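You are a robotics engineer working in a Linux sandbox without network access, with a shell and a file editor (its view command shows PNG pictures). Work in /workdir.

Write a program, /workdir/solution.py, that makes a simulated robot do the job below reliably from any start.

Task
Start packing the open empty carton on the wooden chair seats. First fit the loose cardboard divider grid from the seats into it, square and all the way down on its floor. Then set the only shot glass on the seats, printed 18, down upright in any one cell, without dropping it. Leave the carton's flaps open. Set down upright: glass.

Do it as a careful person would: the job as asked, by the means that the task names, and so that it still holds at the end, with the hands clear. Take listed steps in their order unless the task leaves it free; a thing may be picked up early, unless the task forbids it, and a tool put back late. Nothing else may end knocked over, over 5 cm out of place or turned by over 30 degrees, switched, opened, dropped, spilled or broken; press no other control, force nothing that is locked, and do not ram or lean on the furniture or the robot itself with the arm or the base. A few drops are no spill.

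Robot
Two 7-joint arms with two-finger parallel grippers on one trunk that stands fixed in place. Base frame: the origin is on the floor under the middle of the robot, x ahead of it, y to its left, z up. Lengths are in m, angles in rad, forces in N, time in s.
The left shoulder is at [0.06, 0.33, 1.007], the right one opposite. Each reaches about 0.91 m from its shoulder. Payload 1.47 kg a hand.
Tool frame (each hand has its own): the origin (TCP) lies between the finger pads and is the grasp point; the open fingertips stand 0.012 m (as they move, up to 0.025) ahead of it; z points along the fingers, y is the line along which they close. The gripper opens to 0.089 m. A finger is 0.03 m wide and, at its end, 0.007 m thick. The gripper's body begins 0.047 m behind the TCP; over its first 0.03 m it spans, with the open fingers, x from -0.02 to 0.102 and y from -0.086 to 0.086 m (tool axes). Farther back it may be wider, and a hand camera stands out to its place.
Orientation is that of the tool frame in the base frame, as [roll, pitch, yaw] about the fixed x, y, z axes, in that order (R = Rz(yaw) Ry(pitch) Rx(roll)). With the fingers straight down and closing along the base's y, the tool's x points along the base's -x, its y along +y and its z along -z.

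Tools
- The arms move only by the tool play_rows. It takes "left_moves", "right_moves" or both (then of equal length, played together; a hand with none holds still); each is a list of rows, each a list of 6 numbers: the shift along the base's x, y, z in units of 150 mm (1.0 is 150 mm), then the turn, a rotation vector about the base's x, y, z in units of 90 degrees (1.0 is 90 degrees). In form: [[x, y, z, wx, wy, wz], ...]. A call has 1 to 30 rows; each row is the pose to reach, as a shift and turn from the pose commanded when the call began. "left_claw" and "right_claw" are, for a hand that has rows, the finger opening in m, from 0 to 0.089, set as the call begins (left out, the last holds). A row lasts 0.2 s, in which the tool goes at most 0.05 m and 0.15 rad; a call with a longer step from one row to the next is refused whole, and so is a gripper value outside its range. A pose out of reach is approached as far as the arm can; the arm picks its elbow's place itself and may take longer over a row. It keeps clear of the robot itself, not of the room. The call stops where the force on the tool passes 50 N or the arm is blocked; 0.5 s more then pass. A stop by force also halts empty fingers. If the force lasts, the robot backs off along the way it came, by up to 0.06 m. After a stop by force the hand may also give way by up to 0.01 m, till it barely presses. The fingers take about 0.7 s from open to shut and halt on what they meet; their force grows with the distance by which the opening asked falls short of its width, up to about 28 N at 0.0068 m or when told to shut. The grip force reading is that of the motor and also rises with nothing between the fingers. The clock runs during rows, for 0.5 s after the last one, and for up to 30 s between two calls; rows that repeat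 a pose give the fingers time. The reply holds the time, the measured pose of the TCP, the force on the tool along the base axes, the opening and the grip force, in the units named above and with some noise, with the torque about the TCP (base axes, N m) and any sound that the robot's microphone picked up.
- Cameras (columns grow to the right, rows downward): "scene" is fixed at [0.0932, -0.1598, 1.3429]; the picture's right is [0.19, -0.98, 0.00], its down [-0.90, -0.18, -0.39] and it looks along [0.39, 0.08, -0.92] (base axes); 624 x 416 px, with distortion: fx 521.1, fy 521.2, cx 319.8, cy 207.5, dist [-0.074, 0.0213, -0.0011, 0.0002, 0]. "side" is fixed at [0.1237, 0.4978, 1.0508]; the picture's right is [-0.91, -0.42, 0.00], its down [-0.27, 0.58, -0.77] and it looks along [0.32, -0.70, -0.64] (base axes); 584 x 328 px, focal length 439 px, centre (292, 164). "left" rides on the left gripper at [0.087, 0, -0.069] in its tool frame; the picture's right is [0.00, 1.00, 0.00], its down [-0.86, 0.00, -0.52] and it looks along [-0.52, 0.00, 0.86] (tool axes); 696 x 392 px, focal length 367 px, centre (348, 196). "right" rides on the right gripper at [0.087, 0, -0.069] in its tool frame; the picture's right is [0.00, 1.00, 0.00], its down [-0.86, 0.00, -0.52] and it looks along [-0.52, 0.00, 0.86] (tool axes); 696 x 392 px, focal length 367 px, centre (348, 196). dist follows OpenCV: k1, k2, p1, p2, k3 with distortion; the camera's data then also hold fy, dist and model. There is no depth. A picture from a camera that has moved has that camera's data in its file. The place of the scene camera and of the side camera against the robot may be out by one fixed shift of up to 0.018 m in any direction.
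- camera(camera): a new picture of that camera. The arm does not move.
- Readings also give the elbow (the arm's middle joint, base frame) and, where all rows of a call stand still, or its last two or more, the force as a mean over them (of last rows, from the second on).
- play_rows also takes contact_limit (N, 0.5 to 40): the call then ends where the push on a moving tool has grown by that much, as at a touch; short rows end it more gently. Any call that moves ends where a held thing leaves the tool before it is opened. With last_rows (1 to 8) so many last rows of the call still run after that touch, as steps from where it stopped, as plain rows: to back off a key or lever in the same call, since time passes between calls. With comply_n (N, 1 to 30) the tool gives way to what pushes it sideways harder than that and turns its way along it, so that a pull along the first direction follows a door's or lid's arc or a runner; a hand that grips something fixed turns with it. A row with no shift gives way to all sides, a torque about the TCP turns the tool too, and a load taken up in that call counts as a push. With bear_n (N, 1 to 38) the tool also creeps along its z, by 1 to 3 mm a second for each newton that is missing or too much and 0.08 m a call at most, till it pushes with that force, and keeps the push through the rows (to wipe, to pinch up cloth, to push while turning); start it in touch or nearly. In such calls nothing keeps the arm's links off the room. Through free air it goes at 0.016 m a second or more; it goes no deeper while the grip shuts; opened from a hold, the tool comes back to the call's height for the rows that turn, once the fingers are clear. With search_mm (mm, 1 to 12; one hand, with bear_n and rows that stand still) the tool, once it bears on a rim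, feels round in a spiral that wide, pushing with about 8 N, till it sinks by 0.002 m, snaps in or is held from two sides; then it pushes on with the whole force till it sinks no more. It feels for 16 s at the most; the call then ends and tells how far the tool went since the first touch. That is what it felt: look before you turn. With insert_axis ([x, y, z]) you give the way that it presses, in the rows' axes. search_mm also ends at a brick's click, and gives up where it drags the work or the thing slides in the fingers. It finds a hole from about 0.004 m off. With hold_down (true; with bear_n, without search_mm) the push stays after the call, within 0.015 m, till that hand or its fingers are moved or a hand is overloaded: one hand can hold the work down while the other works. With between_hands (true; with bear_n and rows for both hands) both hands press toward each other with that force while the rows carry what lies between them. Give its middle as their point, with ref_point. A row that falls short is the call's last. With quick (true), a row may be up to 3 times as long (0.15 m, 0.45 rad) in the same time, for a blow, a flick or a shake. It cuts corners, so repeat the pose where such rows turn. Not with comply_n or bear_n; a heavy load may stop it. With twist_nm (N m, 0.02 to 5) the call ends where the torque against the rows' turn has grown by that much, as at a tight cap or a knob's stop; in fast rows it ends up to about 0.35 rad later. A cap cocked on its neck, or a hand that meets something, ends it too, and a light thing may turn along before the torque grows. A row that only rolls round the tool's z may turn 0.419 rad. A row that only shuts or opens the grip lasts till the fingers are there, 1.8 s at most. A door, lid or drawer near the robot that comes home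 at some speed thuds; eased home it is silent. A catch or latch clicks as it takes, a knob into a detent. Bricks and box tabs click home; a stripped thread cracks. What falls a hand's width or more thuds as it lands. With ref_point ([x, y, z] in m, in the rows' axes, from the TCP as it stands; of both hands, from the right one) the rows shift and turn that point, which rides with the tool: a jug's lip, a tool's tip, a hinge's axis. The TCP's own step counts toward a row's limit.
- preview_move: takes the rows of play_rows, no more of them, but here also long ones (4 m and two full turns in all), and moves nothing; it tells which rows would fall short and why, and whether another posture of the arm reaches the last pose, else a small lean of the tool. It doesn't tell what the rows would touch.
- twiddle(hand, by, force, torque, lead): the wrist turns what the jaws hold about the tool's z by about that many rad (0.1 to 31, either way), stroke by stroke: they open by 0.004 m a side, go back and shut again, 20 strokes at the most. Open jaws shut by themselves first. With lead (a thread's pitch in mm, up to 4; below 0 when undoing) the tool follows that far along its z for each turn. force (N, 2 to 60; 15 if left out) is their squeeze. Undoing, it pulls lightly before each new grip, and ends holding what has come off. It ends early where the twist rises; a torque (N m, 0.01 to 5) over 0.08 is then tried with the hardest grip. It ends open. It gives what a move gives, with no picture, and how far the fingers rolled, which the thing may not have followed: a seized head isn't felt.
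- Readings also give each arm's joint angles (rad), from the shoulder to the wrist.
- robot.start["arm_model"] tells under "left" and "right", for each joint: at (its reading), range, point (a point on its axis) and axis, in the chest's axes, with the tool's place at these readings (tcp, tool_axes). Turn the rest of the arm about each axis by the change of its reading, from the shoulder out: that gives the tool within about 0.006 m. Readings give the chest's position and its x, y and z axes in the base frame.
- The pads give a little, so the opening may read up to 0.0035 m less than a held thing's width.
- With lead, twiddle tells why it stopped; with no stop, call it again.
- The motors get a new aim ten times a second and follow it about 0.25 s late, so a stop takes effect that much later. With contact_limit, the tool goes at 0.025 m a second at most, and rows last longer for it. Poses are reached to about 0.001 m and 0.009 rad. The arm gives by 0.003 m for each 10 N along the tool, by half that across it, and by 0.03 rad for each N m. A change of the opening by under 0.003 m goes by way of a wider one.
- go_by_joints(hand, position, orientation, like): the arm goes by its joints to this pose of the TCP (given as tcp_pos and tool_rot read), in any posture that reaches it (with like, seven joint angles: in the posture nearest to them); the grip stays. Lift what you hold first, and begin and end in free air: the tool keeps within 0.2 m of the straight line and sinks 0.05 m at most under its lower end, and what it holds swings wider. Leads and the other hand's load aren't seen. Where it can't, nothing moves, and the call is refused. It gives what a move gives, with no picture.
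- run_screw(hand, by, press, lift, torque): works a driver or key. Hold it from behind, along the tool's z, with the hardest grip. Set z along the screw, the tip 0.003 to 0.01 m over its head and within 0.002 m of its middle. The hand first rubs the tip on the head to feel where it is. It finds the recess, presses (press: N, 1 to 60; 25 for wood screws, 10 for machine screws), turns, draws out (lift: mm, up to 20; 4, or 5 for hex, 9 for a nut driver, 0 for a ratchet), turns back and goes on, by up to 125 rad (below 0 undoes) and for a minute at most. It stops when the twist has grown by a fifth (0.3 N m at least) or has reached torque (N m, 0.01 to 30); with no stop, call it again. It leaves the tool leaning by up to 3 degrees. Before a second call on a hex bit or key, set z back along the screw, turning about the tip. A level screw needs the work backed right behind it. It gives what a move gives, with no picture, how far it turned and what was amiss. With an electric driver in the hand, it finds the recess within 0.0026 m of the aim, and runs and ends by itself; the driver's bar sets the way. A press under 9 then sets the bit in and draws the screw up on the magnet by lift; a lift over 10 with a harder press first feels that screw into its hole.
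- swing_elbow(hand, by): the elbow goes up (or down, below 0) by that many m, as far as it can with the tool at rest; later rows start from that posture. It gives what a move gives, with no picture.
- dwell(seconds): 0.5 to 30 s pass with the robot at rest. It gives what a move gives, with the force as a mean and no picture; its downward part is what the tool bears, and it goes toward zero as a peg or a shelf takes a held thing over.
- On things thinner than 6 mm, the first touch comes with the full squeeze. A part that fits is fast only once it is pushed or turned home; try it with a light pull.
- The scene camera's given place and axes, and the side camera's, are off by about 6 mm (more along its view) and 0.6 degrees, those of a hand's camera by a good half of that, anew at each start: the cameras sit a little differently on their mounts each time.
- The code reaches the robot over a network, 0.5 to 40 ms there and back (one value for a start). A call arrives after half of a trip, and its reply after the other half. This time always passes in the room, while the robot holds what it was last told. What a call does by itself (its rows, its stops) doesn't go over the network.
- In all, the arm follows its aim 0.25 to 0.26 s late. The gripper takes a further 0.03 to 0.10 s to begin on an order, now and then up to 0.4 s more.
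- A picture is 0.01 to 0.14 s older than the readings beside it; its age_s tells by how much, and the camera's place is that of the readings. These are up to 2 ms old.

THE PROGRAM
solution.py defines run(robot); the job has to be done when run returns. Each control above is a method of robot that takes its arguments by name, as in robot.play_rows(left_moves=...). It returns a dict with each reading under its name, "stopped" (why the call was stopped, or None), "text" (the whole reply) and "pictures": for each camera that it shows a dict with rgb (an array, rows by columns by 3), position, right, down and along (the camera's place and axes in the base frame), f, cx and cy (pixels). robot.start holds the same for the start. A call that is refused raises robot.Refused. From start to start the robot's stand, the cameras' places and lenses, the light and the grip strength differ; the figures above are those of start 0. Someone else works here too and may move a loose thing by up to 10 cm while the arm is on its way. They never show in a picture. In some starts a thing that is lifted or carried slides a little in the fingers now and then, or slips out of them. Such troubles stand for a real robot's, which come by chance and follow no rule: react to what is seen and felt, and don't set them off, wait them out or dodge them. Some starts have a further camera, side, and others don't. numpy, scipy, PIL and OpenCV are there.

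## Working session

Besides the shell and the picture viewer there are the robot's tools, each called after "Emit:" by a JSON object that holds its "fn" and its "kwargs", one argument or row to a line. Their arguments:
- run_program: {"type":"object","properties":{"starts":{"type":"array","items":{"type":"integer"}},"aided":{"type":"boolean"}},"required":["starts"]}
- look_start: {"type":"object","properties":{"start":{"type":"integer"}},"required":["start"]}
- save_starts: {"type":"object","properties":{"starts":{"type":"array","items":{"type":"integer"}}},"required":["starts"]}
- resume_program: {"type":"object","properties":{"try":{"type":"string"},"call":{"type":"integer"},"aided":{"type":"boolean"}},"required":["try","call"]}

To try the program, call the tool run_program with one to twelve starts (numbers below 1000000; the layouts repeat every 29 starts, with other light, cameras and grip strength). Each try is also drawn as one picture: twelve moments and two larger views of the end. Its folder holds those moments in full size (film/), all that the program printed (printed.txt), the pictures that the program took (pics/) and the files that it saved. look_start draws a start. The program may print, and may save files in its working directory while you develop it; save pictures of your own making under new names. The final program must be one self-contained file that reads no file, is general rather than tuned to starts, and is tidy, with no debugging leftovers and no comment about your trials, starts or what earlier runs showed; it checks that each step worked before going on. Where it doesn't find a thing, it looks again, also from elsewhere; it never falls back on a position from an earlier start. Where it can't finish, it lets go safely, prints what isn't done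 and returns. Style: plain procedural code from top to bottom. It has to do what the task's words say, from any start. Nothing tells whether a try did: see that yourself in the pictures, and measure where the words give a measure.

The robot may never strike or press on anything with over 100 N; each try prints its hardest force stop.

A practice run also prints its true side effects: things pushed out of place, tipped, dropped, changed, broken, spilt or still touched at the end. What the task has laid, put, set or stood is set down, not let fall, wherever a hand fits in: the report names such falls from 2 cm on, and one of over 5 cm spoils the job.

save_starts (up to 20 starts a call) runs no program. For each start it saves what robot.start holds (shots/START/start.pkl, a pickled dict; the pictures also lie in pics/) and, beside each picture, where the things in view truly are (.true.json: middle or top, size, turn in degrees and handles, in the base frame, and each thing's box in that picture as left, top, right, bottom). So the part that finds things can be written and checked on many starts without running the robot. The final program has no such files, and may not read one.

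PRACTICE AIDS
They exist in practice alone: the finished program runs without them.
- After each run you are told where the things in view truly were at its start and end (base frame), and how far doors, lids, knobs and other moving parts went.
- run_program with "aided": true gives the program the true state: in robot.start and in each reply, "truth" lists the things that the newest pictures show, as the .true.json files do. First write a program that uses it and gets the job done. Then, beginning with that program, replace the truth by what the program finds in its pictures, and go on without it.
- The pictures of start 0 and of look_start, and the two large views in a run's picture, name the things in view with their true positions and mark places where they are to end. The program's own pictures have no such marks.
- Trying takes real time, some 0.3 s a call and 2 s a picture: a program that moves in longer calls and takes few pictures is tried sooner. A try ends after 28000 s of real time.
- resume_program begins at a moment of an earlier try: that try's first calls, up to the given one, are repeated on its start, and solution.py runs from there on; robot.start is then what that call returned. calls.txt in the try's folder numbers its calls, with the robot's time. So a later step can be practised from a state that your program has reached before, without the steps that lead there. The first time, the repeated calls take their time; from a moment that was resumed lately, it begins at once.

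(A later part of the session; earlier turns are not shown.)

Emit:
{"fn": "run_program", "kwargs": {
  "starts": [1310,2741,5098,7663,12007,23456,48611,90210,150150,333334,612345,864200]
}}

```text
start 1310: the program ran to its end; ended at 200 s after 96 calls; force stops 0; side effects: none; picture: runs/019_start1310/film.png
truly, at the start (base frame, m): divider middle [0.5, -0.19, 0.41], turned 180.0 degrees; carton A top [0.5, 0.07, 0.385], turned 180.0 degrees; glass middle [0.42, -0.37, 0.413], turned 180.0 degrees; ring light head middle [0.602, -0.385, 0.813], turned to 0.0 degrees (shut -55.0, open 8.0); carton a far dust flap middle [0.618, 0.07, 0.468], turned to 112.0 degrees (shut 0.0, open 125.0); carton a narrow flap middle [0.5, 0.184, 0.463], turned to 160.0 degrees (shut 0.0, open 170.0); left wooden chair middle [0.628, 0.134, 0.495], turned 178.0 degrees; carton a wide flap middle [0.5, -0.061, 0.469], turned to 160.4 degrees (shut 0.0, open 170.0); carton middle [0.5, 0.07, 0.416], turned 180.0 degrees; carton a near dust flap middle [0.382, 0.07, 0.468], turned to 112.0 degrees (shut 0.0, open 125.0); ring light middle [0.628, -0.359, 0.556], turned 180.0 degrees; right wooden chair middle [0.61, -0.289, 0.495], turned 178.0 degrees; smallest bag pack middle [0.683, 0.275, 0.438]; ring light power button middle [0.584, -0.372, 0.406], slid to -0.0 (shut 0.0, open 0.002); short bag pack middle [0.67, 0.27, 0.422], turned -94.0 degrees; medium bag pack middle [0.66, 0.267, 0.406], turned -88.0 degrees
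truly, at the end (base frame, m): divider middle [0.505, 0.075, 0.413], turned 180.0 degrees; carton A top [0.506, 0.075, 0.385], turned 180.0 degrees; glass middle [0.477, 0.076, 0.416], turned -180.0 degrees; carton a wide flap middle [0.506, -0.055, 0.469], turned to 160.5 degrees (shut 0.0, open 170.0); ring light head middle [0.602, -0.385, 0.813], turned to 0.1 degrees (shut -55.0, open 8.0); carton a near dust flap middle [0.387, 0.076, 0.468], turned to 112.0 degrees (shut 0.0, open 125.0); glass middle [0.595, 0.6, 0.781], turned -85.0 degrees; ring light middle [0.628, -0.359, 0.556], turned 180.0 degrees; ring light power button middle [0.584, -0.372, 0.406], slid to -0.0 (shut 0.0, open 0.002); right wooden chair middle [0.61, -0.289, 0.495], turned 178.0 degrees; carton a narrow flap middle [0.506, 0.19, 0.463], turned to 160.0 degrees (shut 0.0, open 170.0)
truly, parts that move: ring light head turns from -55 (shut) to 8 (open) degrees: 0 at the start, 0 to 0.1 on the way, 0.1 at the end; carton a far dust flap turns from 0 (shut) to 125 (open) degrees: 112 at the start, 112 to 112 on the way, 112 at the end; carton a narrow flap turns from 0 (shut) to 170 (open) degrees: 160 at the start, 160 to 160 on the way, 160 at the end; carton a wide flap turns from 0 (shut) to 170 (open) degrees: 160.4 at the start, 160.4 to 160.5 on the way, 160.5 at the end; carton a near dust flap turns from 0 (shut) to 125 (open) degrees: 112 at the start, 112 to 112 on the way, 112 at the end; ring light power button slides from 0 (shut) to 2 (open) mm: -0 at the start, -0 to -0 on the way, -0 at the end; second cabinet door turns from 0 (shut) to 92 (open) degrees: 89.8 at the start, 89.8 to 89.8 on the way, 89.8 at the end; bottom cabinet door turns from 0 (shut) to 92 (open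) degrees: -0 at the start, -0 to -0 on the way, -0 at the end
Done: the divider is on the carton's floor, the glass stands in a cell and the flaps are open.

start 2741: the program ran to its end; ended at 348 s after 168 calls; force stops 0; side effects: carton a wide was changed; picture: runs/019_start2741/film.png
truly, at the start (base frame, m): divider middle [0.45, -0.19, 0.41], turned 180.0 degrees; carton A top [0.45, 0.07, 0.385], turned 180.0 degrees; glass middle [0.37, -0.37, 0.413], turned 180.0 degrees; ring light head middle [0.552, -0.385, 0.813], turned to 0.0 degrees (shut -55.0, open 8.0); carton a far dust flap middle [0.568, 0.07, 0.468], turned to 112.0 degrees (shut 0.0, open 125.0); left wooden chair middle [0.578, 0.134, 0.495], turned 178.0 degrees; carton a narrow flap middle [0.45, 0.184, 0.463], turned to 160.0 degrees (shut 0.0, open 170.0); smallest bag pack middle [0.633, 0.275, 0.438]; short bag pack middle [0.62, 0.27, 0.422], turned -94.0 degrees; carton middle [0.45, 0.07, 0.416], turned 180.0 degrees; carton a wide flap middle [0.45, -0.061, 0.469], turned to 160.4 degrees (shut 0.0, open 170.0); medium bag pack middle [0.61, 0.267, 0.406], turned -88.0 degrees; carton a near dust flap middle [0.332, 0.07, 0.468], turned to 112.0 degrees (shut 0.0, open 125.0); long bag pack middle [0.606, 0.265, 0.39], turned -92.0 degrees; ring light middle [0.578, -0.358, 0.556], turned 180.0 degrees; right wooden chair middle [0.56, -0.289, 0.495], turned 178.0 degrees
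truly, at the end (base frame, m): divider middle [0.461, 0.074, 0.413], turned 178.0 degrees; carton A top [0.461, 0.074, 0.385], turned 178.0 degrees; glass middle [0.433, 0.076, 0.416], turned -180.0 degrees; ring light head middle [0.552, -0.385, 0.813], turned to 0.1 degrees (shut -55.0, open 8.0); carton a wide flap middle [0.457, -0.058, 0.461], turned to 170.0 degrees (shut 0.0, open 170.0); glass middle [0.545, 0.6, 0.781], turned -85.0 degrees; ring light middle [0.578, -0.358, 0.556], turned 180.0 degrees; right wooden chair middle [0.56, -0.289, 0.495], turned 178.0 degrees; carton a near dust flap middle [0.343, 0.078, 0.468], turned to 112.0 degrees (shut 0.0, open 125.0); ring light power button middle [0.534, -0.372, 0.406], slid to -0.0 (shut 0.0, open 0.002); glass middle [0.615, 0.6, 0.781], turned -73.0 degrees; carton middle [0.461, 0.074, 0.416], turned 178.0 degrees; carton a narrow flap middle [0.464, 0.189, 0.463], turned to 160.1 degrees (shut 0.0, open 170.0); carton a far dust flap middle [0.579, 0.071, 0.468], turned to 112.0 degrees (shut 0.0, open 125.0)
truly, parts that move: ring light head turns from -55 (shut) to 8 (open) degrees: 0 at the start, 0 to 0.1 on the way, 0.1 at the end; carton a far dust flap turns from 0 (shut) to 125 (open) degrees: 112 at the start, 112 to 112 on the way, 112 at the end; carton a narrow flap turns from 0 (shut) to 170 (open) degrees: 160 at the start, 160 to 160.1 on the way, 160.1 at the end; carton a wide flap turns from 0 (shut) to 170 (open) degrees: 160.4 at the start, 160.4 to 170 on the way, 170 at the end; carton a near dust flap turns from 0 (shut) to 125 (open) degrees: 112 at the start, 112 to 112 on the way, 112 at the end; ring light power button slides from 0 (shut) to 2 (open) mm: -0 at the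 start, -0 to -0 on the way, -0 at the end; second cabinet door turns from 0 (shut) to 92 (open) degrees: 89.8 at the start, 89.8 to 89.8 on the way, 89.8 at the end; bottom cabinet door turns from 0 (shut) to 92 (open) degrees: -0 at the start, -0 to -0 on the way, -0 at the end
Trouble: the divider is no longer where it was.
Trouble: the divider is no longer where it was.
Done: the divider is on the carton's floor, the glass stands in a cell and the flaps are open.

start 5098: the program ran to its end; ended at 201 s after 96 calls; force stops 0; side effects: none; picture: runs/019_start5098/film.png
truly, at the start (base frame, m): divider middle [0.5, -0.19, 0.41], turned -180.0 degrees; carton A top [0.5, 0.07, 0.385], turned -180.0 degrees; glass middle [0.42, -0.37, 0.413], turned -180.0 degrees; ring light head middle [0.602, -0.385, 0.813], turned to 0.0 degrees (shut -55.0, open 8.0); carton a near dust flap middle [0.382, 0.07, 0.468], turned to 112.0 degrees (shut 0.0, open 125.0); carton a narrow flap middle [0.5, 0.184, 0.463], turned to 160.0 degrees (shut 0.0, open 170.0); carton a far dust flap middle [0.618, 0.07, 0.468], turned to 112.0 degrees (shut 0.0, open 125.0); carton a wide flap middle [0.5, -0.061, 0.469], turned to 160.4 degrees (shut 0.0, open 170.0); ring light middle [0.628, -0.358, 0.556], turned 180.0 degrees; carton middle [0.5, 0.07, 0.416], turned -180.0 degrees; ring light power button middle [0.584, -0.372, 0.406], slid to -0.0 (shut 0.0, open 0.002); right wooden chair middle [0.61, -0.289, 0.495], turned 178.0 degrees; left wooden chair middle [0.628, 0.134, 0.495], turned 178.0 degrees; small flat carton middle [0.492, -0.671, 0.71], turned 178.0 degrees; small flat carton middle [0.493, -0.671, 0.719], turned 179.0 degrees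; small flat carton middle [0.493, -0.673, 0.715], turned 179.0 degrees
truly, at the end (base frame, m): divider middle [0.504, 0.074, 0.413], turned 180.0 degrees; carton A top [0.504, 0.073, 0.385], turned 180.0 degrees; glass middle [0.477, 0.075, 0.416], turned 180.0 degrees; carton a wide flap middle [0.504, -0.057, 0.469], turned to 160.5 degrees (shut 0.0, open 170.0); ring light head middle [0.602, -0.385, 0.813], turned to 0.0 degrees (shut -55.0, open 8.0); carton a near dust flap middle [0.386, 0.073, 0.468], turned to 112.0 degrees (shut 0.0, open 125.0); glass middle [0.595, 0.6, 0.781], turned -85.0 degrees; ring light middle [0.628, -0.358, 0.556], turned 180.0 degrees; ring light power button middle [0.584, -0.372, 0.406], slid to -0.0 (shut 0.0, open 0.002); right wooden chair middle [0.61, -0.289, 0.495], turned 178.0 degrees; carton middle [0.504, 0.073, 0.416], turned 180.0 degrees
truly, parts that move: ring light head turns from -55 (shut) to 8 (open) degrees: 0 at the start, 0 to 0 on the way, 0 at the end; carton a near dust flap turns from 0 (shut) to 125 (open) degrees: 112 at the start, 112 to 112 on the way, 112 at the end; carton a narrow flap turns from 0 (shut) to 170 (open) degrees: 160 at the start, 160 to 160 on the way, 160 at the end; carton a far dust flap turns from 0 (shut) to 125 (open) degrees: 112 at the start, 112 to 112 on the way, 112 at the end; carton a wide flap turns from 0 (shut) to 170 (open) degrees: 160.4 at the start, 160.4 to 160.5 on the way, 160.5 at the end; ring light power button slides from 0 (shut) to 2 (open) mm: -0 at the start, -0 to -0 on the way, -0 at the end; second cabinet door turns from 0 (shut) to 92 (open) degrees: 89.8 at the start, 89.8 to 89.8 on the way, 89.8 at the end; bottom cabinet door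 turns from 0 (shut) to 92 (open) degrees: -0 at the start, -0 to -0 on the way, -0 at the end
Done: the divider is on the carton's floor, the glass stands in a cell and the flaps are open.

start 7663: the program ran to its end; ended at 253 s after 114 calls; force stops 0; side effects: none; picture: runs/019_start7663/film.png
truly, at the start (base frame, m): divider middle [0.5, -0.24, 0.41], turned 180.0 degrees; carton A top [0.5, 0.02, 0.385], turned 180.0 degrees; glass middle [0.42, -0.42, 0.413], turned 180.0 degrees; ring light head middle [0.602, -0.435, 0.813], turned to 0.0 degrees (shut -55.0, open 8.0); carton a near dust flap middle [0.382, 0.02, 0.468], turned to 112.0 degrees (shut 0.0, open 125.0); small flat carton middle [0.492, -0.721, 0.719], turned 179.0 degrees; small flat carton middle [0.491, -0.722, 0.71], turned 178.0 degrees; small flat carton middle [0.494, -0.721, 0.739], turned 179.0 degrees; small flat carton middle [0.491, -0.722, 0.744], turned 179.0 degrees; small flat carton middle [0.493, -0.723, 0.715], turned 179.0 degrees; small flat carton middle [0.494, -0.722, 0.734], turned 178.0 degrees; small flat carton middle [0.493, -0.723, 0.724], turned 178.0 degrees; carton a narrow flap middle [0.5, 0.134, 0.463], turned to 160.0 degrees (shut 0.0, open 170.0); small flat carton middle [0.494, -0.723, 0.729], turned 179.0 degrees; small flat carton middle [0.492, -0.721, 0.754], turned 178.0 degrees; thick white card pack middle [0.482, -0.721, 0.77], turned 178.0 degrees
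truly, at the end (base frame, m): divider middle [0.504, 0.025, 0.413], turned 180.0 degrees; carton A top [0.505, 0.025, 0.385], turned 180.0 degrees; glass middle [0.476, 0.025, 0.416], turned 180.0 degrees; carton a wide flap middle [0.504, -0.106, 0.469], turned to 160.5 degrees (shut 0.0, open 170.0); carton a near dust flap middle [0.386, 0.026, 0.468], turned to 112.0 degrees (shut 0.0, open 125.0); glass middle [0.595, 0.55, 0.781], turned -85.0 degrees; ring light head middle [0.602, -0.435, 0.813], turned to 0.0 degrees (shut -55.0, open 8.0); carton middle [0.505, 0.025, 0.416], turned 180.0 degrees; right wooden chair middle [0.61, -0.339, 0.495], turned 178.0 degrees; ring light power button middle [0.584, -0.422, 0.406], slid to -0.0 (shut 0.0, open 0.002); ring light middle [0.628, -0.409, 0.556], turned 180.0 degrees; carton a far dust flap middle [0.623, 0.024, 0.468], turned to 112.0 degrees (shut 0.0, open 125.0)
truly, parts that move: ring light head turns from -55 (shut) to 8 (open) degrees: 0 at the start, 0 to 0 on the way, 0 at the end; carton a near dust flap turns from 0 (shut) to 125 (open) degrees: 112 at the start, 112 to 112 on the way, 112 at the end; carton a narrow flap turns from 0 (shut) to 170 (open) degrees: 160 at the start, 160 to 160 on the way, 160 at the end; second cabinet door turns from 0 (shut) to 92 (open) degrees: 89.8 at the start, 89.8 to 89.8 on the way, 89.8 at the end; carton a wide flap turns from 0 (shut) to 170 (open) degrees: 160.4 at the start, 160.4 to 160.5 on the way, 160.5 at the end; ring light power button slides from 0 (shut) to 2 (open) mm: -0 at the start, -0 to -0 on the way, -0 at the end; carton a far dust flap turns from 0 (shut) to 125 (open) degrees: 112 at the start, 112 to 112 on the way, 112 at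 the end; bottom cabinet door turns from 0 (shut) to 92 (open) degrees: -0 at the start, -0 to -0 on the way, -0 at the end
Trouble: the divider is no longer where it was.
Done: the divider is on the carton's floor, the glass stands in a cell and the flaps are open.

start 12007: the program ran to its end; ended at 205 s after 96 calls; force stops 0; side effects: none; picture: runs/019_start12007/film.png
truly, at the start (base frame, m): divider middle [0.5, -0.24, 0.41], turned -180.0 degrees; carton A top [0.5, 0.02, 0.385], turned -180.0 degrees; glass middle [0.42, -0.42, 0.413], turned -180.0 degrees; ring light head middle [0.602, -0.435, 0.813], turned to 0.0 degrees (shut -55.0, open 8.0); carton a near dust flap middle [0.382, 0.02, 0.468], turned to 112.0 degrees (shut 0.0, open 125.0); carton a wide flap middle [0.5, -0.111, 0.469], turned to 160.4 degrees (shut 0.0, open 170.0); carton a narrow flap middle [0.5, 0.134, 0.463], turned to 160.0 degrees (shut 0.0, open 170.0); carton a far dust flap middle [0.618, 0.02, 0.468], turned to 112.0 degrees (shut 0.0, open 125.0); carton middle [0.5, 0.02, 0.416], turned -180.0 degrees; left wooden chair middle [0.628, 0.084, 0.495], turned 178.0 degrees; thick white card pack middle [0.482, -0.721, 0.77], turned 178.0 degrees; small flat carton middle [0.492, -0.721, 0.754], turned 178.0 degrees; small flat carton middle [0.492, -0.721, 0.744], turned 179.0 degrees; small flat carton middle [0.494, -0.721, 0.739], turned 179.0 degrees; small flat carton middle [0.493, -0.721, 0.719], turned 179.0 degrees; small flat carton middle [0.492, -0.721, 0.71], turned 178.0 degrees
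truly, at the end (base frame, m): divider middle [0.504, 0.024, 0.413], turned 180.0 degrees; carton A top [0.504, 0.024, 0.385], turned -180.0 degrees; glass middle [0.475, 0.025, 0.416], turned 180.0 degrees; carton a wide flap middle [0.505, -0.107, 0.469], turned to 160.5 degrees (shut 0.0, open 170.0); carton a near dust flap middle [0.386, 0.024, 0.468], turned to 112.0 degrees (shut 0.0, open 125.0); glass middle [0.595, 0.55, 0.781], turned -85.0 degrees; ring light head middle [0.602, -0.435, 0.813], turned to 0.1 degrees (shut -55.0, open 8.0); carton middle [0.504, 0.024, 0.416], turned -180.0 degrees; right wooden chair middle [0.61, -0.339, 0.495], turned 178.0 degrees; ring light power button middle [0.584, -0.422, 0.406], slid to -0.0 (shut 0.0, open 0.002); ring light middle [0.628, -0.408, 0.556], turned 180.0 degrees; carton a far dust flap middle [0.623, 0.024, 0.468], turned to 112.0 degrees (shut 0.0, open 125.0)
truly, parts that move: ring light head turns from -55 (shut) to 8 (open) degrees: 0 at the start, 0 to 0.1 on the way, 0.1 at the end; carton a near dust flap turns from 0 (shut) to 125 (open) degrees: 112 at the start, 112 to 112 on the way, 112 at the end; carton a wide flap turns from 0 (shut) to 170 (open) degrees: 160.4 at the start, 160.4 to 160.5 on the way, 160.5 at the end; carton a narrow flap turns from 0 (shut) to 170 (open) degrees: 160 at the start, 160 to 160.1 on the way, 160.1 at the end; carton a far dust flap turns from 0 (shut) to 125 (open) degrees: 112 at the start, 112 to 112 on the way, 112 at the end; second cabinet door turns from 0 (shut) to 92 (open) degrees: 89.8 at the start, 89.8 to 89.8 on the way, 89.8 at the end; ring light power button slides from 0 (shut) to 2 (open) mm: -0 at the start, -0 to -0 on the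 way, -0 at the end; bottom cabinet door turns from 0 (shut) to 92 (open) degrees: -0 at the start, -0 to -0 on the way, -0 at the end
Done: the divider is on the carton's floor, the glass stands in a cell and the flaps are open.

start 23456: the program ran to its end; ended at 235 s after 114 calls; force stops 0; side effects: none; picture: runs/019_start23456/film.png
truly, at the start (base frame, m): divider middle [0.5, -0.19, 0.41], turned -180.0 degrees; carton A top [0.5, 0.07, 0.385], turned -180.0 degrees; glass middle [0.42, -0.37, 0.413], turned -180.0 degrees; ring light head middle [0.602, -0.385, 0.813], turned to 0.0 degrees (shut -55.0, open 8.0); carton a far dust flap middle [0.618, 0.07, 0.468], turned to 112.0 degrees (shut 0.0, open 125.0); ring light middle [0.628, -0.358, 0.556], turned 180.0 degrees; carton a wide flap middle [0.5, -0.061, 0.469], turned to 160.4 degrees (shut 0.0, open 170.0); carton a narrow flap middle [0.5, 0.184, 0.463], turned to 160.0 degrees (shut 0.0, open 170.0); ring light power button middle [0.584, -0.372, 0.406], slid to -0.0 (shut 0.0, open 0.002); left wooden chair middle [0.628, 0.134, 0.495], turned 178.0 degrees; carton a near dust flap middle [0.382, 0.07, 0.468], turned to 112.0 degrees (shut 0.0, open 125.0); right wooden chair middle [0.61, -0.289, 0.495], turned 178.0 degrees; small flat carton middle [0.492, -0.671, 0.71], turned 178.0 degrees; small flat carton middle [0.493, -0.671, 0.719], turned 179.0 degrees; small flat carton middle [0.493, -0.673, 0.715], turned 179.0 degrees; small flat carton middle [0.493, -0.673, 0.724], turned 178.0 degrees
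truly, at the end (base frame, m): divider middle [0.504, 0.074, 0.413], turned -180.0 degrees; carton A top [0.504, 0.075, 0.385], turned -180.0 degrees; glass middle [0.476, 0.076, 0.416], turned -180.0 degrees; carton a wide flap middle [0.505, -0.056, 0.469], turned to 160.5 degrees (shut 0.0, open 170.0); ring light head middle [0.602, -0.385, 0.813], turned to 0.1 degrees (shut -55.0, open 8.0); carton a near dust flap middle [0.386, 0.075, 0.468], turned to 112.0 degrees (shut 0.0, open 125.0); glass middle [0.595, 0.6, 0.781], turned -85.0 degrees; ring light middle [0.628, -0.358, 0.556], turned 180.0 degrees; ring light power button middle [0.584, -0.372, 0.406], slid to -0.0 (shut 0.0, open 0.002); right wooden chair middle [0.61, -0.289, 0.495], turned 178.0 degrees; carton a narrow flap middle [0.504, 0.189, 0.463], turned to 160.0 degrees (shut 0.0, open 170.0)
truly, parts that move: ring light head turns from -55 (shut) to 8 (open) degrees: 0 at the start, 0 to 0.1 on the way, 0.1 at the end; carton a far dust flap turns from 0 (shut) to 125 (open) degrees: 112 at the start, 112 to 112 on the way, 112 at the end; carton a wide flap turns from 0 (shut) to 170 (open) degrees: 160.4 at the start, 160.4 to 160.5 on the way, 160.5 at the end; carton a narrow flap turns from 0 (shut) to 170 (open) degrees: 160 at the start, 160 to 160 on the way, 160 at the end; ring light power button slides from 0 (shut) to 2 (open) mm: -0 at the start, -0 to -0 on the way, -0 at the end; carton a near dust flap turns from 0 (shut) to 125 (open) degrees: 112 at the start, 112 to 112 on the way, 112 at the end; second cabinet door turns from 0 (shut) to 92 (open) degrees: 89.8 at the start, 89.8 to 89.8 on the way, 89.8 at the end; bottom cabinet door turns from 0 (shut) to 92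 (open) degrees: -0 at the start, -0 to -0 on the way, -0 at the end
Trouble: the divider is no longer where it was.
Done: the divider is on the carton's floor, the glass stands in a cell and the flaps are open.

start 48611: the program ran to its end; ended at 973 s after 292 calls; force stops 0; side effects: carton a wide was changed; picture: runs/019_start48611/film.png
truly, at the start (base frame, m): divider middle [0.5, -0.24, 0.41], turned -180.0 degrees; carton A top [0.5, 0.02, 0.385], turned -180.0 degrees; glass middle [0.42, -0.42, 0.413], turned -180.0 degrees; ring light head middle [0.602, -0.435, 0.813], turned to 0.0 degrees (shut -55.0, open 8.0); carton a narrow flap middle [0.5, 0.134, 0.463], turned to 160.0 degrees (shut 0.0, open 170.0); carton a far dust flap middle [0.618, 0.02, 0.468], turned to 112.0 degrees (shut 0.0, open 125.0); left wooden chair middle [0.628, 0.084, 0.495], turned 178.0 degrees; carton a near dust flap middle [0.382, 0.02, 0.468], turned to 112.0 degrees (shut 0.0, open 125.0); carton a wide flap middle [0.5, -0.111, 0.469], turned to 160.4 degrees (shut 0.0, open 170.0); carton middle [0.5, 0.02, 0.416], turned -180.0 degrees; smallest bag pack middle [0.683, 0.225, 0.438]; short bag pack middle [0.67, 0.22, 0.422], turned -94.0 degrees; small flat carton middle [0.493, -0.721, 0.719], turned 179.0 degrees; small flat carton middle [0.492, -0.721, 0.71], turned 178.0 degrees; ring light middle [0.628, -0.408, 0.556], turned 180.0 degrees; small flat carton middle [0.494, -0.721, 0.739], turned 179.0 degrees
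truly, at the end (base frame, m): divider middle [0.505, -0.014, 0.473], turned -176.0 degrees; carton A top [0.507, 0.021, 0.385], turned -180.0 degrees; glass middle [0.42, -0.42, 0.413], turned 180.0 degrees; carton a wide flap middle [0.507, -0.112, 0.461], turned to 170.0 degrees (shut 0.0, open 170.0); carton a near dust flap middle [0.388, 0.021, 0.468], turned to 112.3 degrees (shut 0.0, open 125.0); glass middle [0.595, 0.55, 0.781], turned -85.0 degrees; ring light head middle [0.602, -0.435, 0.813], turned to 0.0 degrees (shut -55.0, open 8.0); carton middle [0.507, 0.021, 0.416], turned -180.0 degrees; right wooden chair middle [0.61, -0.339, 0.495], turned 178.0 degrees; ring light power button middle [0.584, -0.422, 0.406], slid to -0.0 (shut 0.0, open 0.002); ring light middle [0.628, -0.408, 0.556], turned 180.0 degrees; carton a far dust flap middle [0.625, 0.022, 0.468], turned to 112.3 degrees (shut 0.0, open 125.0)
truly, parts that move: ring light head turns from -55 (shut) to 8 (open) degrees: 0 at the start, 0 to 0 on the way, 0 at the end; carton a narrow flap turns from 0 (shut) to 170 (open) degrees: 160 at the start, 160 to 162 on the way, 162 at the end; carton a far dust flap turns from 0 (shut) to 125 (open) degrees: 112 at the start, 112 to 112.3 on the way, 112.3 at the end; carton a near dust flap turns from 0 (shut) to 125 (open) degrees: 112 at the start, 112 to 112.3 on the way, 112.3 at the end; carton a wide flap turns from 0 (shut) to 170 (open) degrees: 160.4 at the start, 160.4 to 170 on the way, 170 at the end; second cabinet door turns from 0 (shut) to 92 (open) degrees: 89.8 at the start, 89.8 to 89.8 on the way, 89.8 at the end; ring light power button slides from 0 (shut) to 2 (open) mm: -0 at the start, -0 to -0 on the way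, -0 at the end
Trouble: the divider is no longer where it was.
Trouble: the carton clings to the divider.
Trouble: the divider wasn't found standing upright.
Trouble: the divider wasn't found standing upright.
Trouble: the divider wasn't found standing upright.
Trouble: the divider wasn't found standing upright.
Trouble: the divider wasn't found standing upright.
Trouble: the divider wasn't found standing upright.
Trouble: the divider wasn't found standing upright.
Trouble: the divider wasn't found standing upright.
Trouble: the divider wasn't found standing upright.
Not done: the divider and the glass could not be seen in place in the carton.

start 90210: the program ran to its end; ended at 200 s after 96 calls; force stops 0; side effects: none; picture: runs/019_start90210/film.png
truly, at the start (base frame, m): divider middle [0.5, -0.19, 0.41], turned -180.0 degrees; carton A top [0.5, 0.07, 0.385], turned -180.0 degrees; glass middle [0.42, -0.37, 0.413], turned -180.0 degrees; carton a far dust flap middle [0.618, 0.07, 0.468], turned to 112.0 degrees (shut 0.0, open 125.0); left wooden chair middle [0.628, 0.134, 0.495], turned 178.0 degrees; carton a wide flap middle [0.5, -0.061, 0.469], turned to 160.4 degrees (shut 0.0, open 170.0); ring light middle [0.628, -0.358, 0.556], turned 180.0 degrees; carton a narrow flap middle [0.5, 0.184, 0.463], turned to 160.0 degrees (shut 0.0, open 170.0); right wooden chair middle [0.61, -0.289, 0.495], turned 178.0 degrees; ring light power button middle [0.584, -0.372, 0.406], slid to -0.0 (shut 0.0, open 0.002); smallest bag pack middle [0.683, 0.275, 0.438]; short bag pack middle [0.67, 0.27, 0.422], turned -94.0 degrees; carton middle [0.5, 0.07, 0.416], turned -180.0 degrees; medium bag pack middle [0.66, 0.267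, 0.406], turned -88.0 degrees; carton a near dust flap middle [0.382, 0.07, 0.468], turned to 112.0 degrees (shut 0.0, open 125.0); long bag pack middle [0.656, 0.265, 0.39], turned -92.0 degrees
truly, at the end (base frame, m): divider middle [0.504, 0.074, 0.413], turned 180.0 degrees; carton A top [0.505, 0.075, 0.385], turned 180.0 degrees; glass middle [0.477, 0.076, 0.416], turned -179.0 degrees; carton a wide flap middle [0.504, -0.056, 0.469], turned to 160.5 degrees (shut 0.0, open 170.0); carton a near dust flap middle [0.386, 0.075, 0.468], turned to 112.0 degrees (shut 0.0, open 125.0); glass middle [0.595, 0.6, 0.781], turned -85.0 degrees; ring light middle [0.628, -0.358, 0.556], turned 180.0 degrees; ring light power button middle [0.584, -0.372, 0.406], slid to -0.0 (shut 0.0, open 0.002); right wooden chair middle [0.61, -0.289, 0.495], turned 178.0 degrees; carton a narrow flap middle [0.505, 0.189, 0.463], turned to 160.0 degrees (shut 0.0, open 170.0); carton middle [0.505, 0.075, 0.416], turned 180.0 degrees
truly, parts that move: carton a far dust flap turns from 0 (shut) to 125 (open) degrees: 112 at the start, 112 to 112 on the way, 112 at the end; carton a wide flap turns from 0 (shut) to 170 (open) degrees: 160.4 at the start, 160.4 to 160.5 on the way, 160.5 at the end; carton a narrow flap turns from 0 (shut) to 170 (open) degrees: 160 at the start, 160 to 160 on the way, 160 at the end; ring light power button slides from 0 (shut) to 2 (open) mm: -0 at the start, -0 to -0 on the way, -0 at the end; carton a near dust flap turns from 0 (shut) to 125 (open) degrees: 112 at the start, 112 to 112 on the way, 112 at the end; second cabinet door turns from 0 (shut) to 92 (open) degrees: 89.8 at the start, 89.8 to 89.8 on the way, 89.8 at the end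; bottom cabinet door turns from 0 (shut) to 92 (open) degrees: -0 at the start, -0 to -0 on the way, -0 at the end
Done: the divider is on the carton's floor, the glass stands in a cell and the flaps are open.

start 150150: the program ran to its end; ended at 233 s after 114 calls; force stops 0; side effects: none; picture: runs/019_start150150/film.png
truly, at the start (base frame, m): divider middle [0.5, -0.19, 0.41], turned -180.0 degrees; carton A top [0.5, 0.07, 0.385], turned -180.0 degrees; glass middle [0.42, -0.37, 0.413], turned -180.0 degrees; ring light head middle [0.602, -0.385, 0.813], turned to 0.0 degrees (shut -55.0, open 8.0); carton a near dust flap middle [0.382, 0.07, 0.468], turned to 112.0 degrees (shut 0.0, open 125.0); ring light middle [0.628, -0.358, 0.556], turned 180.0 degrees; carton a narrow flap middle [0.5, 0.184, 0.463], turned to 160.0 degrees (shut 0.0, open 170.0); ring light power button middle [0.584, -0.372, 0.406], slid to -0.0 (shut 0.0, open 0.002); carton a wide flap middle [0.5, -0.061, 0.469], turned to 160.4 degrees (shut 0.0, open 170.0); carton a far dust flap middle [0.618, 0.07, 0.468], turned to 112.0 degrees (shut 0.0, open 125.0); right wooden chair middle [0.61, -0.289, 0.495], turned 178.0 degrees; small flat carton middle [0.492, -0.671, 0.71], turned 178.0 degrees; small flat carton middle [0.493, -0.671, 0.719], turned 179.0 degrees; small flat carton middle [0.493, -0.673, 0.715], turned 179.0 degrees; small flat carton middle [0.493, -0.673, 0.724], turned 178.0 degrees; small flat carton middle [0.494, -0.673, 0.729], turned 179.0 degrees
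truly, at the end (base frame, m): divider middle [0.504, 0.074, 0.413], turned -180.0 degrees; carton A top [0.505, 0.075, 0.385], turned -180.0 degrees; glass middle [0.478, 0.075, 0.416], turned 180.0 degrees; carton a wide flap middle [0.505, -0.055, 0.469], turned to 160.5 degrees (shut 0.0, open 170.0); ring light head middle [0.602, -0.385, 0.813], turned to 0.1 degrees (shut -55.0, open 8.0); carton a near dust flap middle [0.386, 0.075, 0.468], turned to 112.0 degrees (shut 0.0, open 125.0); glass middle [0.595, 0.6, 0.781], turned -85.0 degrees; ring light middle [0.628, -0.358, 0.556], turned 180.0 degrees; ring light power button middle [0.584, -0.372, 0.406], slid to -0.0 (shut 0.0, open 0.002); right wooden chair middle [0.61, -0.289, 0.495], turned 178.0 degrees; carton a narrow flap middle [0.505, 0.19, 0.463], turned to 160.0 degrees (shut 0.0, open 170.0)
truly, parts that move: ring light head turns from -55 (shut) to 8 (open) degrees: 0 at the start, 0 to 0.1 on the way, 0.1 at the end; carton a near dust flap turns from 0 (shut) to 125 (open) degrees: 112 at the start, 112 to 112 on the way, 112 at the end; carton a narrow flap turns from 0 (shut) to 170 (open) degrees: 160 at the start, 160 to 160 on the way, 160 at the end; ring light power button slides from 0 (shut) to 2 (open) mm: -0 at the start, -0 to -0 on the way, -0 at the end; carton a wide flap turns from 0 (shut) to 170 (open) degrees: 160.4 at the start, 160.4 to 160.5 on the way, 160.5 at the end; carton a far dust flap turns from 0 (shut) to 125 (open) degrees: 112 at the start, 112 to 112 on the way, 112 at the end; second cabinet door turns from 0 (shut) to 92 (open) degrees: 89.8 at the start, 89.8 to 89.8 on the way, 89.8 at the end; bottom cabinet door turns from 0 (shut) to 92 (open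) degrees: -0 at the start, -0 to -0 on the way, -0 at the end
Trouble: the divider is no longer where it was.
Done: the divider is on the carton's floor, the glass stands in a cell and the flaps are open.

start 333334: the program ran to its end; ended at 202 s after 96 calls; force stops 0; side effects: none; picture: runs/019_start333334/film.png
truly, at the start (base frame, m): divider middle [0.5, -0.19, 0.41], turned -180.0 degrees; carton A top [0.5, 0.07, 0.385], turned -180.0 degrees; glass middle [0.42, -0.37, 0.413], turned -180.0 degrees; carton a far dust flap middle [0.618, 0.07, 0.468], turned to 112.0 degrees (shut 0.0, open 125.0); ring light head middle [0.602, -0.385, 0.813], turned to 0.0 degrees (shut -55.0, open 8.0); carton a wide flap middle [0.5, -0.061, 0.469], turned to 160.4 degrees (shut 0.0, open 170.0); carton a narrow flap middle [0.5, 0.184, 0.463], turned to 160.0 degrees (shut 0.0, open 170.0); left wooden chair middle [0.628, 0.134, 0.495], turned 178.0 degrees; ring light middle [0.628, -0.358, 0.556], turned 180.0 degrees; carton a near dust flap middle [0.382, 0.07, 0.468], turned to 112.0 degrees (shut 0.0, open 125.0); carton middle [0.5, 0.07, 0.416], turned -180.0 degrees; right wooden chair middle [0.61, -0.289, 0.495], turned 178.0 degrees; ring light power button middle [0.584, -0.372, 0.406], slid to -0.0 (shut 0.0, open 0.002); smallest bag pack middle [0.683, 0.275, 0.438]; short bag pack middle [0.67, 0.27, 0.422], turned -94.0 degrees; medium bag pack middle [0.66, 0.267, 0.406], turned -88.0 degrees
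truly, at the end (base frame, m): divider middle [0.504, 0.074, 0.413], turned 180.0 degrees; carton A top [0.505, 0.074, 0.385], turned -180.0 degrees; glass middle [0.477, 0.075, 0.416], turned 180.0 degrees; carton a wide flap middle [0.505, -0.056, 0.469], turned to 160.5 degrees (shut 0.0, open 170.0); ring light head middle [0.602, -0.385, 0.813], turned to 0.0 degrees (shut -55.0, open 8.0); carton a near dust flap middle [0.387, 0.074, 0.468], turned to 112.0 degrees (shut 0.0, open 125.0); glass middle [0.595, 0.6, 0.781], turned -85.0 degrees; ring light middle [0.628, -0.358, 0.556], turned 180.0 degrees; ring light power button middle [0.584, -0.372, 0.406], slid to -0.0 (shut 0.0, open 0.002); right wooden chair middle [0.61, -0.289, 0.495], turned 178.0 degrees; carton a narrow flap middle [0.505, 0.189, 0.463], turned to 160.0 degrees (shut 0.0, open 170.0); carton middle [0.505, 0.074, 0.416], turned -180.0 degrees
truly, parts that move: carton a far dust flap turns from 0 (shut) to 125 (open) degrees: 112 at the start, 112 to 112 on the way, 112 at the end; ring light head turns from -55 (shut) to 8 (open) degrees: 0 at the start, 0 to 0 on the way, 0 at the end; carton a wide flap turns from 0 (shut) to 170 (open) degrees: 160.4 at the start, 160.4 to 160.5 on the way, 160.5 at the end; carton a narrow flap turns from 0 (shut) to 170 (open) degrees: 160 at the start, 160 to 160 on the way, 160 at the end; carton a near dust flap turns from 0 (shut) to 125 (open) degrees: 112 at the start, 112 to 112 on the way, 112 at the end; ring light power button slides from 0 (shut) to 2 (open) mm: -0 at the start, -0 to -0 on the way, -0 at the end; second cabinet door turns from 0 (shut) to 92 (open) degrees: 89.8 at the start, 89.8 to 89.8 on the way, 89.8 at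 the end; bottom cabinet door turns from 0 (shut) to 92 (open) degrees: -0 at the start, -0 to -0 on the way, -0 at the end
Done: the divider is on the carton's floor, the glass stands in a cell and the flaps are open.

start 612345: the program ran to its end; ended at 209 s after 96 calls; force stops 0; side effects: none; picture: runs/019_start612345/film.png
truly, at the start (base frame, m): divider middle [0.5, -0.24, 0.41], turned 180.0 degrees; carton A top [0.5, 0.02, 0.385], turned 180.0 degrees; glass middle [0.42, -0.42, 0.413], turned 180.0 degrees; carton a far dust flap middle [0.618, 0.02, 0.468], turned to 112.0 degrees (shut 0.0, open 125.0); carton a wide flap middle [0.5, -0.111, 0.469], turned to 160.4 degrees (shut 0.0, open 170.0); carton a narrow flap middle [0.5, 0.134, 0.463], turned to 160.0 degrees (shut 0.0, open 170.0); left wooden chair middle [0.628, 0.084, 0.495], turned 178.0 degrees; carton a near dust flap middle [0.382, 0.02, 0.468], turned to 112.0 degrees (shut 0.0, open 125.0); carton middle [0.5, 0.02, 0.416], turned 180.0 degrees; ring light head middle [0.602, -0.435, 0.813], turned to 0.0 degrees (shut -55.0, open 8.0); smallest bag pack middle [0.683, 0.225, 0.438]; short bag pack middle [0.67, 0.22, 0.422], turned -94.0 degrees; medium bag pack middle [0.66, 0.217, 0.406], turned -88.0 degrees; long bag pack middle [0.656, 0.215, 0.39], turned -92.0 degrees; ring light middle [0.628, -0.409, 0.556], turned 180.0 degrees; ring light power button middle [0.584, -0.422, 0.406], slid to -0.0 (shut 0.0, open 0.002)
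truly, at the end (base frame, m): divider middle [0.505, 0.025, 0.413], turned 180.0 degrees; carton A top [0.504, 0.025, 0.385], turned -180.0 degrees; glass middle [0.477, 0.026, 0.416], turned 180.0 degrees; carton a wide flap middle [0.505, -0.106, 0.469], turned to 160.5 degrees (shut 0.0, open 170.0); carton a near dust flap middle [0.386, 0.025, 0.468], turned to 112.0 degrees (shut 0.0, open 125.0); glass middle [0.595, 0.55, 0.781], turned -85.0 degrees; ring light head middle [0.602, -0.435, 0.813], turned to 0.0 degrees (shut -55.0, open 8.0); glass middle [0.665, 0.55, 0.781], turned -73.0 degrees; carton middle [0.504, 0.025, 0.416], turned -180.0 degrees; right wooden chair middle [0.61, -0.339, 0.495], turned 178.0 degrees; ring light power button middle [0.584, -0.422, 0.406], slid to -0.0 (shut 0.0, open 0.002); ring light middle [0.628, -0.409, 0.556], turned 180.0 degrees; carton a far dust flap middle [0.623, 0.025, 0.468], turned to 112.0 degrees (shut 0.0, open 125.0)
truly, parts that move: carton a far dust flap turns from 0 (shut) to 125 (open) degrees: 112 at the start, 112 to 112 on the way, 112 at the end; carton a wide flap turns from 0 (shut) to 170 (open) degrees: 160.4 at the start, 160.4 to 160.5 on the way, 160.5 at the end; carton a narrow flap turns from 0 (shut) to 170 (open) degrees: 160 at the start, 160 to 160 on the way, 160 at the end; carton a near dust flap turns from 0 (shut) to 125 (open) degrees: 112 at the start, 112 to 112 on the way, 112 at the end; ring light head turns from -55 (shut) to 8 (open) degrees: 0 at the start, 0 to 0 on the way, 0 at the end; ring light power button slides from 0 (shut) to 2 (open) mm: -0 at the start, -0 to -0 on the way, -0 at the end; second cabinet door turns from 0 (shut) to 92 (open) degrees: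 89.8 at the start, 89.8 to 89.8 on the way, 89.8 at the end; bottom cabinet door turns from 0 (shut) to 92 (open) degrees: -0 at the start, -0 to -0 on the way, -0 at the end
Done: the divider is on the carton's floor, the glass stands in a cell and the flaps are open.

start 864200: the program ran to its end; ended at 208 s after 96 calls; force stops 0; side effects: none; picture: runs/019_start864200/film.png
truly, at the start (base frame, m): divider middle [0.45, -0.19, 0.41], turned 180.0 degrees; carton A top [0.45, 0.07, 0.385], turned 180.0 degrees; glass middle [0.37, -0.37, 0.413], turned 180.0 degrees; carton a far dust flap middle [0.568, 0.07, 0.468], turned to 112.0 degrees (shut 0.0, open 125.0); ring light head middle [0.552, -0.385, 0.813], turned to 0.0 degrees (shut -55.0, open 8.0); left wooden chair middle [0.578, 0.134, 0.495], turned 178.0 degrees; ring light middle [0.578, -0.358, 0.556], turned 180.0 degrees; carton a narrow flap middle [0.45, 0.184, 0.463], turned to 160.0 degrees (shut 0.0, open 170.0); ring light power button middle [0.534, -0.372, 0.406], slid to -0.0 (shut 0.0, open 0.002); smallest bag pack middle [0.633, 0.275, 0.438]; right wooden chair middle [0.56, -0.289, 0.495], turned 178.0 degrees; short bag pack middle [0.62, 0.27, 0.422], turned -94.0 degrees; carton a wide flap middle [0.45, -0.061, 0.469], turned to 160.4 degrees (shut 0.0, open 170.0); carton middle [0.45, 0.07, 0.416], turned 180.0 degrees; medium bag pack middle [0.61, 0.267, 0.406], turned -88.0 degrees; small flat carton middle [0.441, -0.672, 0.71], turned 178.0 degrees
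truly, at the end (base frame, m): divider middle [0.454, 0.076, 0.413], turned 180.0 degrees; carton A top [0.454, 0.076, 0.385], turned -180.0 degrees; glass middle [0.427, 0.076, 0.416], turned 180.0 degrees; ring light head middle [0.552, -0.385, 0.813], turned to 0.0 degrees (shut -55.0, open 8.0); carton a wide flap middle [0.454, -0.055, 0.469], turned to 160.5 degrees (shut 0.0, open 170.0); glass middle [0.545, 0.6, 0.781], turned -85.0 degrees; carton a near dust flap middle [0.336, 0.076, 0.468], turned to 112.0 degrees (shut 0.0, open 125.0); ring light middle [0.578, -0.358, 0.556], turned 180.0 degrees; right wooden chair middle [0.56, -0.289, 0.495], turned 178.0 degrees; ring light power button middle [0.534, -0.372, 0.406], slid to -0.0 (shut 0.0, open 0.002); glass middle [0.615, 0.6, 0.781], turned -73.0 degrees; carton middle [0.454, 0.076, 0.416], turned -180.0 degrees; carton a narrow flap middle [0.454, 0.19, 0.463], turned to 160.0 degrees (shut 0.0, open 170.0); carton a far dust flap middle [0.573, 0.076, 0.468], turned to 112.0 degrees (shut 0.0, open 125.0)
truly, parts that move: carton a far dust flap turns from 0 (shut) to 125 (open) degrees: 112 at the start, 112 to 112 on the way, 112 at the end; ring light head turns from -55 (shut) to 8 (open) degrees: 0 at the start, 0 to 0 on the way, 0 at the end; carton a narrow flap turns from 0 (shut) to 170 (open) degrees: 160 at the start, 160 to 160 on the way, 160 at the end; ring light power button slides from 0 (shut) to 2 (open) mm: -0 at the start, -0 to -0 on the way, -0 at the end; carton a wide flap turns from 0 (shut) to 170 (open) degrees: 160.4 at the start, 160.4 to 160.5 on the way, 160.5 at the end; second cabinet door turns from 0 (shut) to 92 (open) degrees: 89.8 at the start, 89.8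 to 89.8 on the way, 89.8 at the end; carton a near dust flap turns from 0 (shut) to 125 (open) degrees: 112 at the start, 112 to 112 on the way, 112 at the end; bottom cabinet door turns from 0 (shut) to 92 (open) degrees: -0 at the start, -0 to -0 on the way, -0 at the end
Done: the divider is on the carton's floor, the glass stands in a cell and the flaps are open.
```

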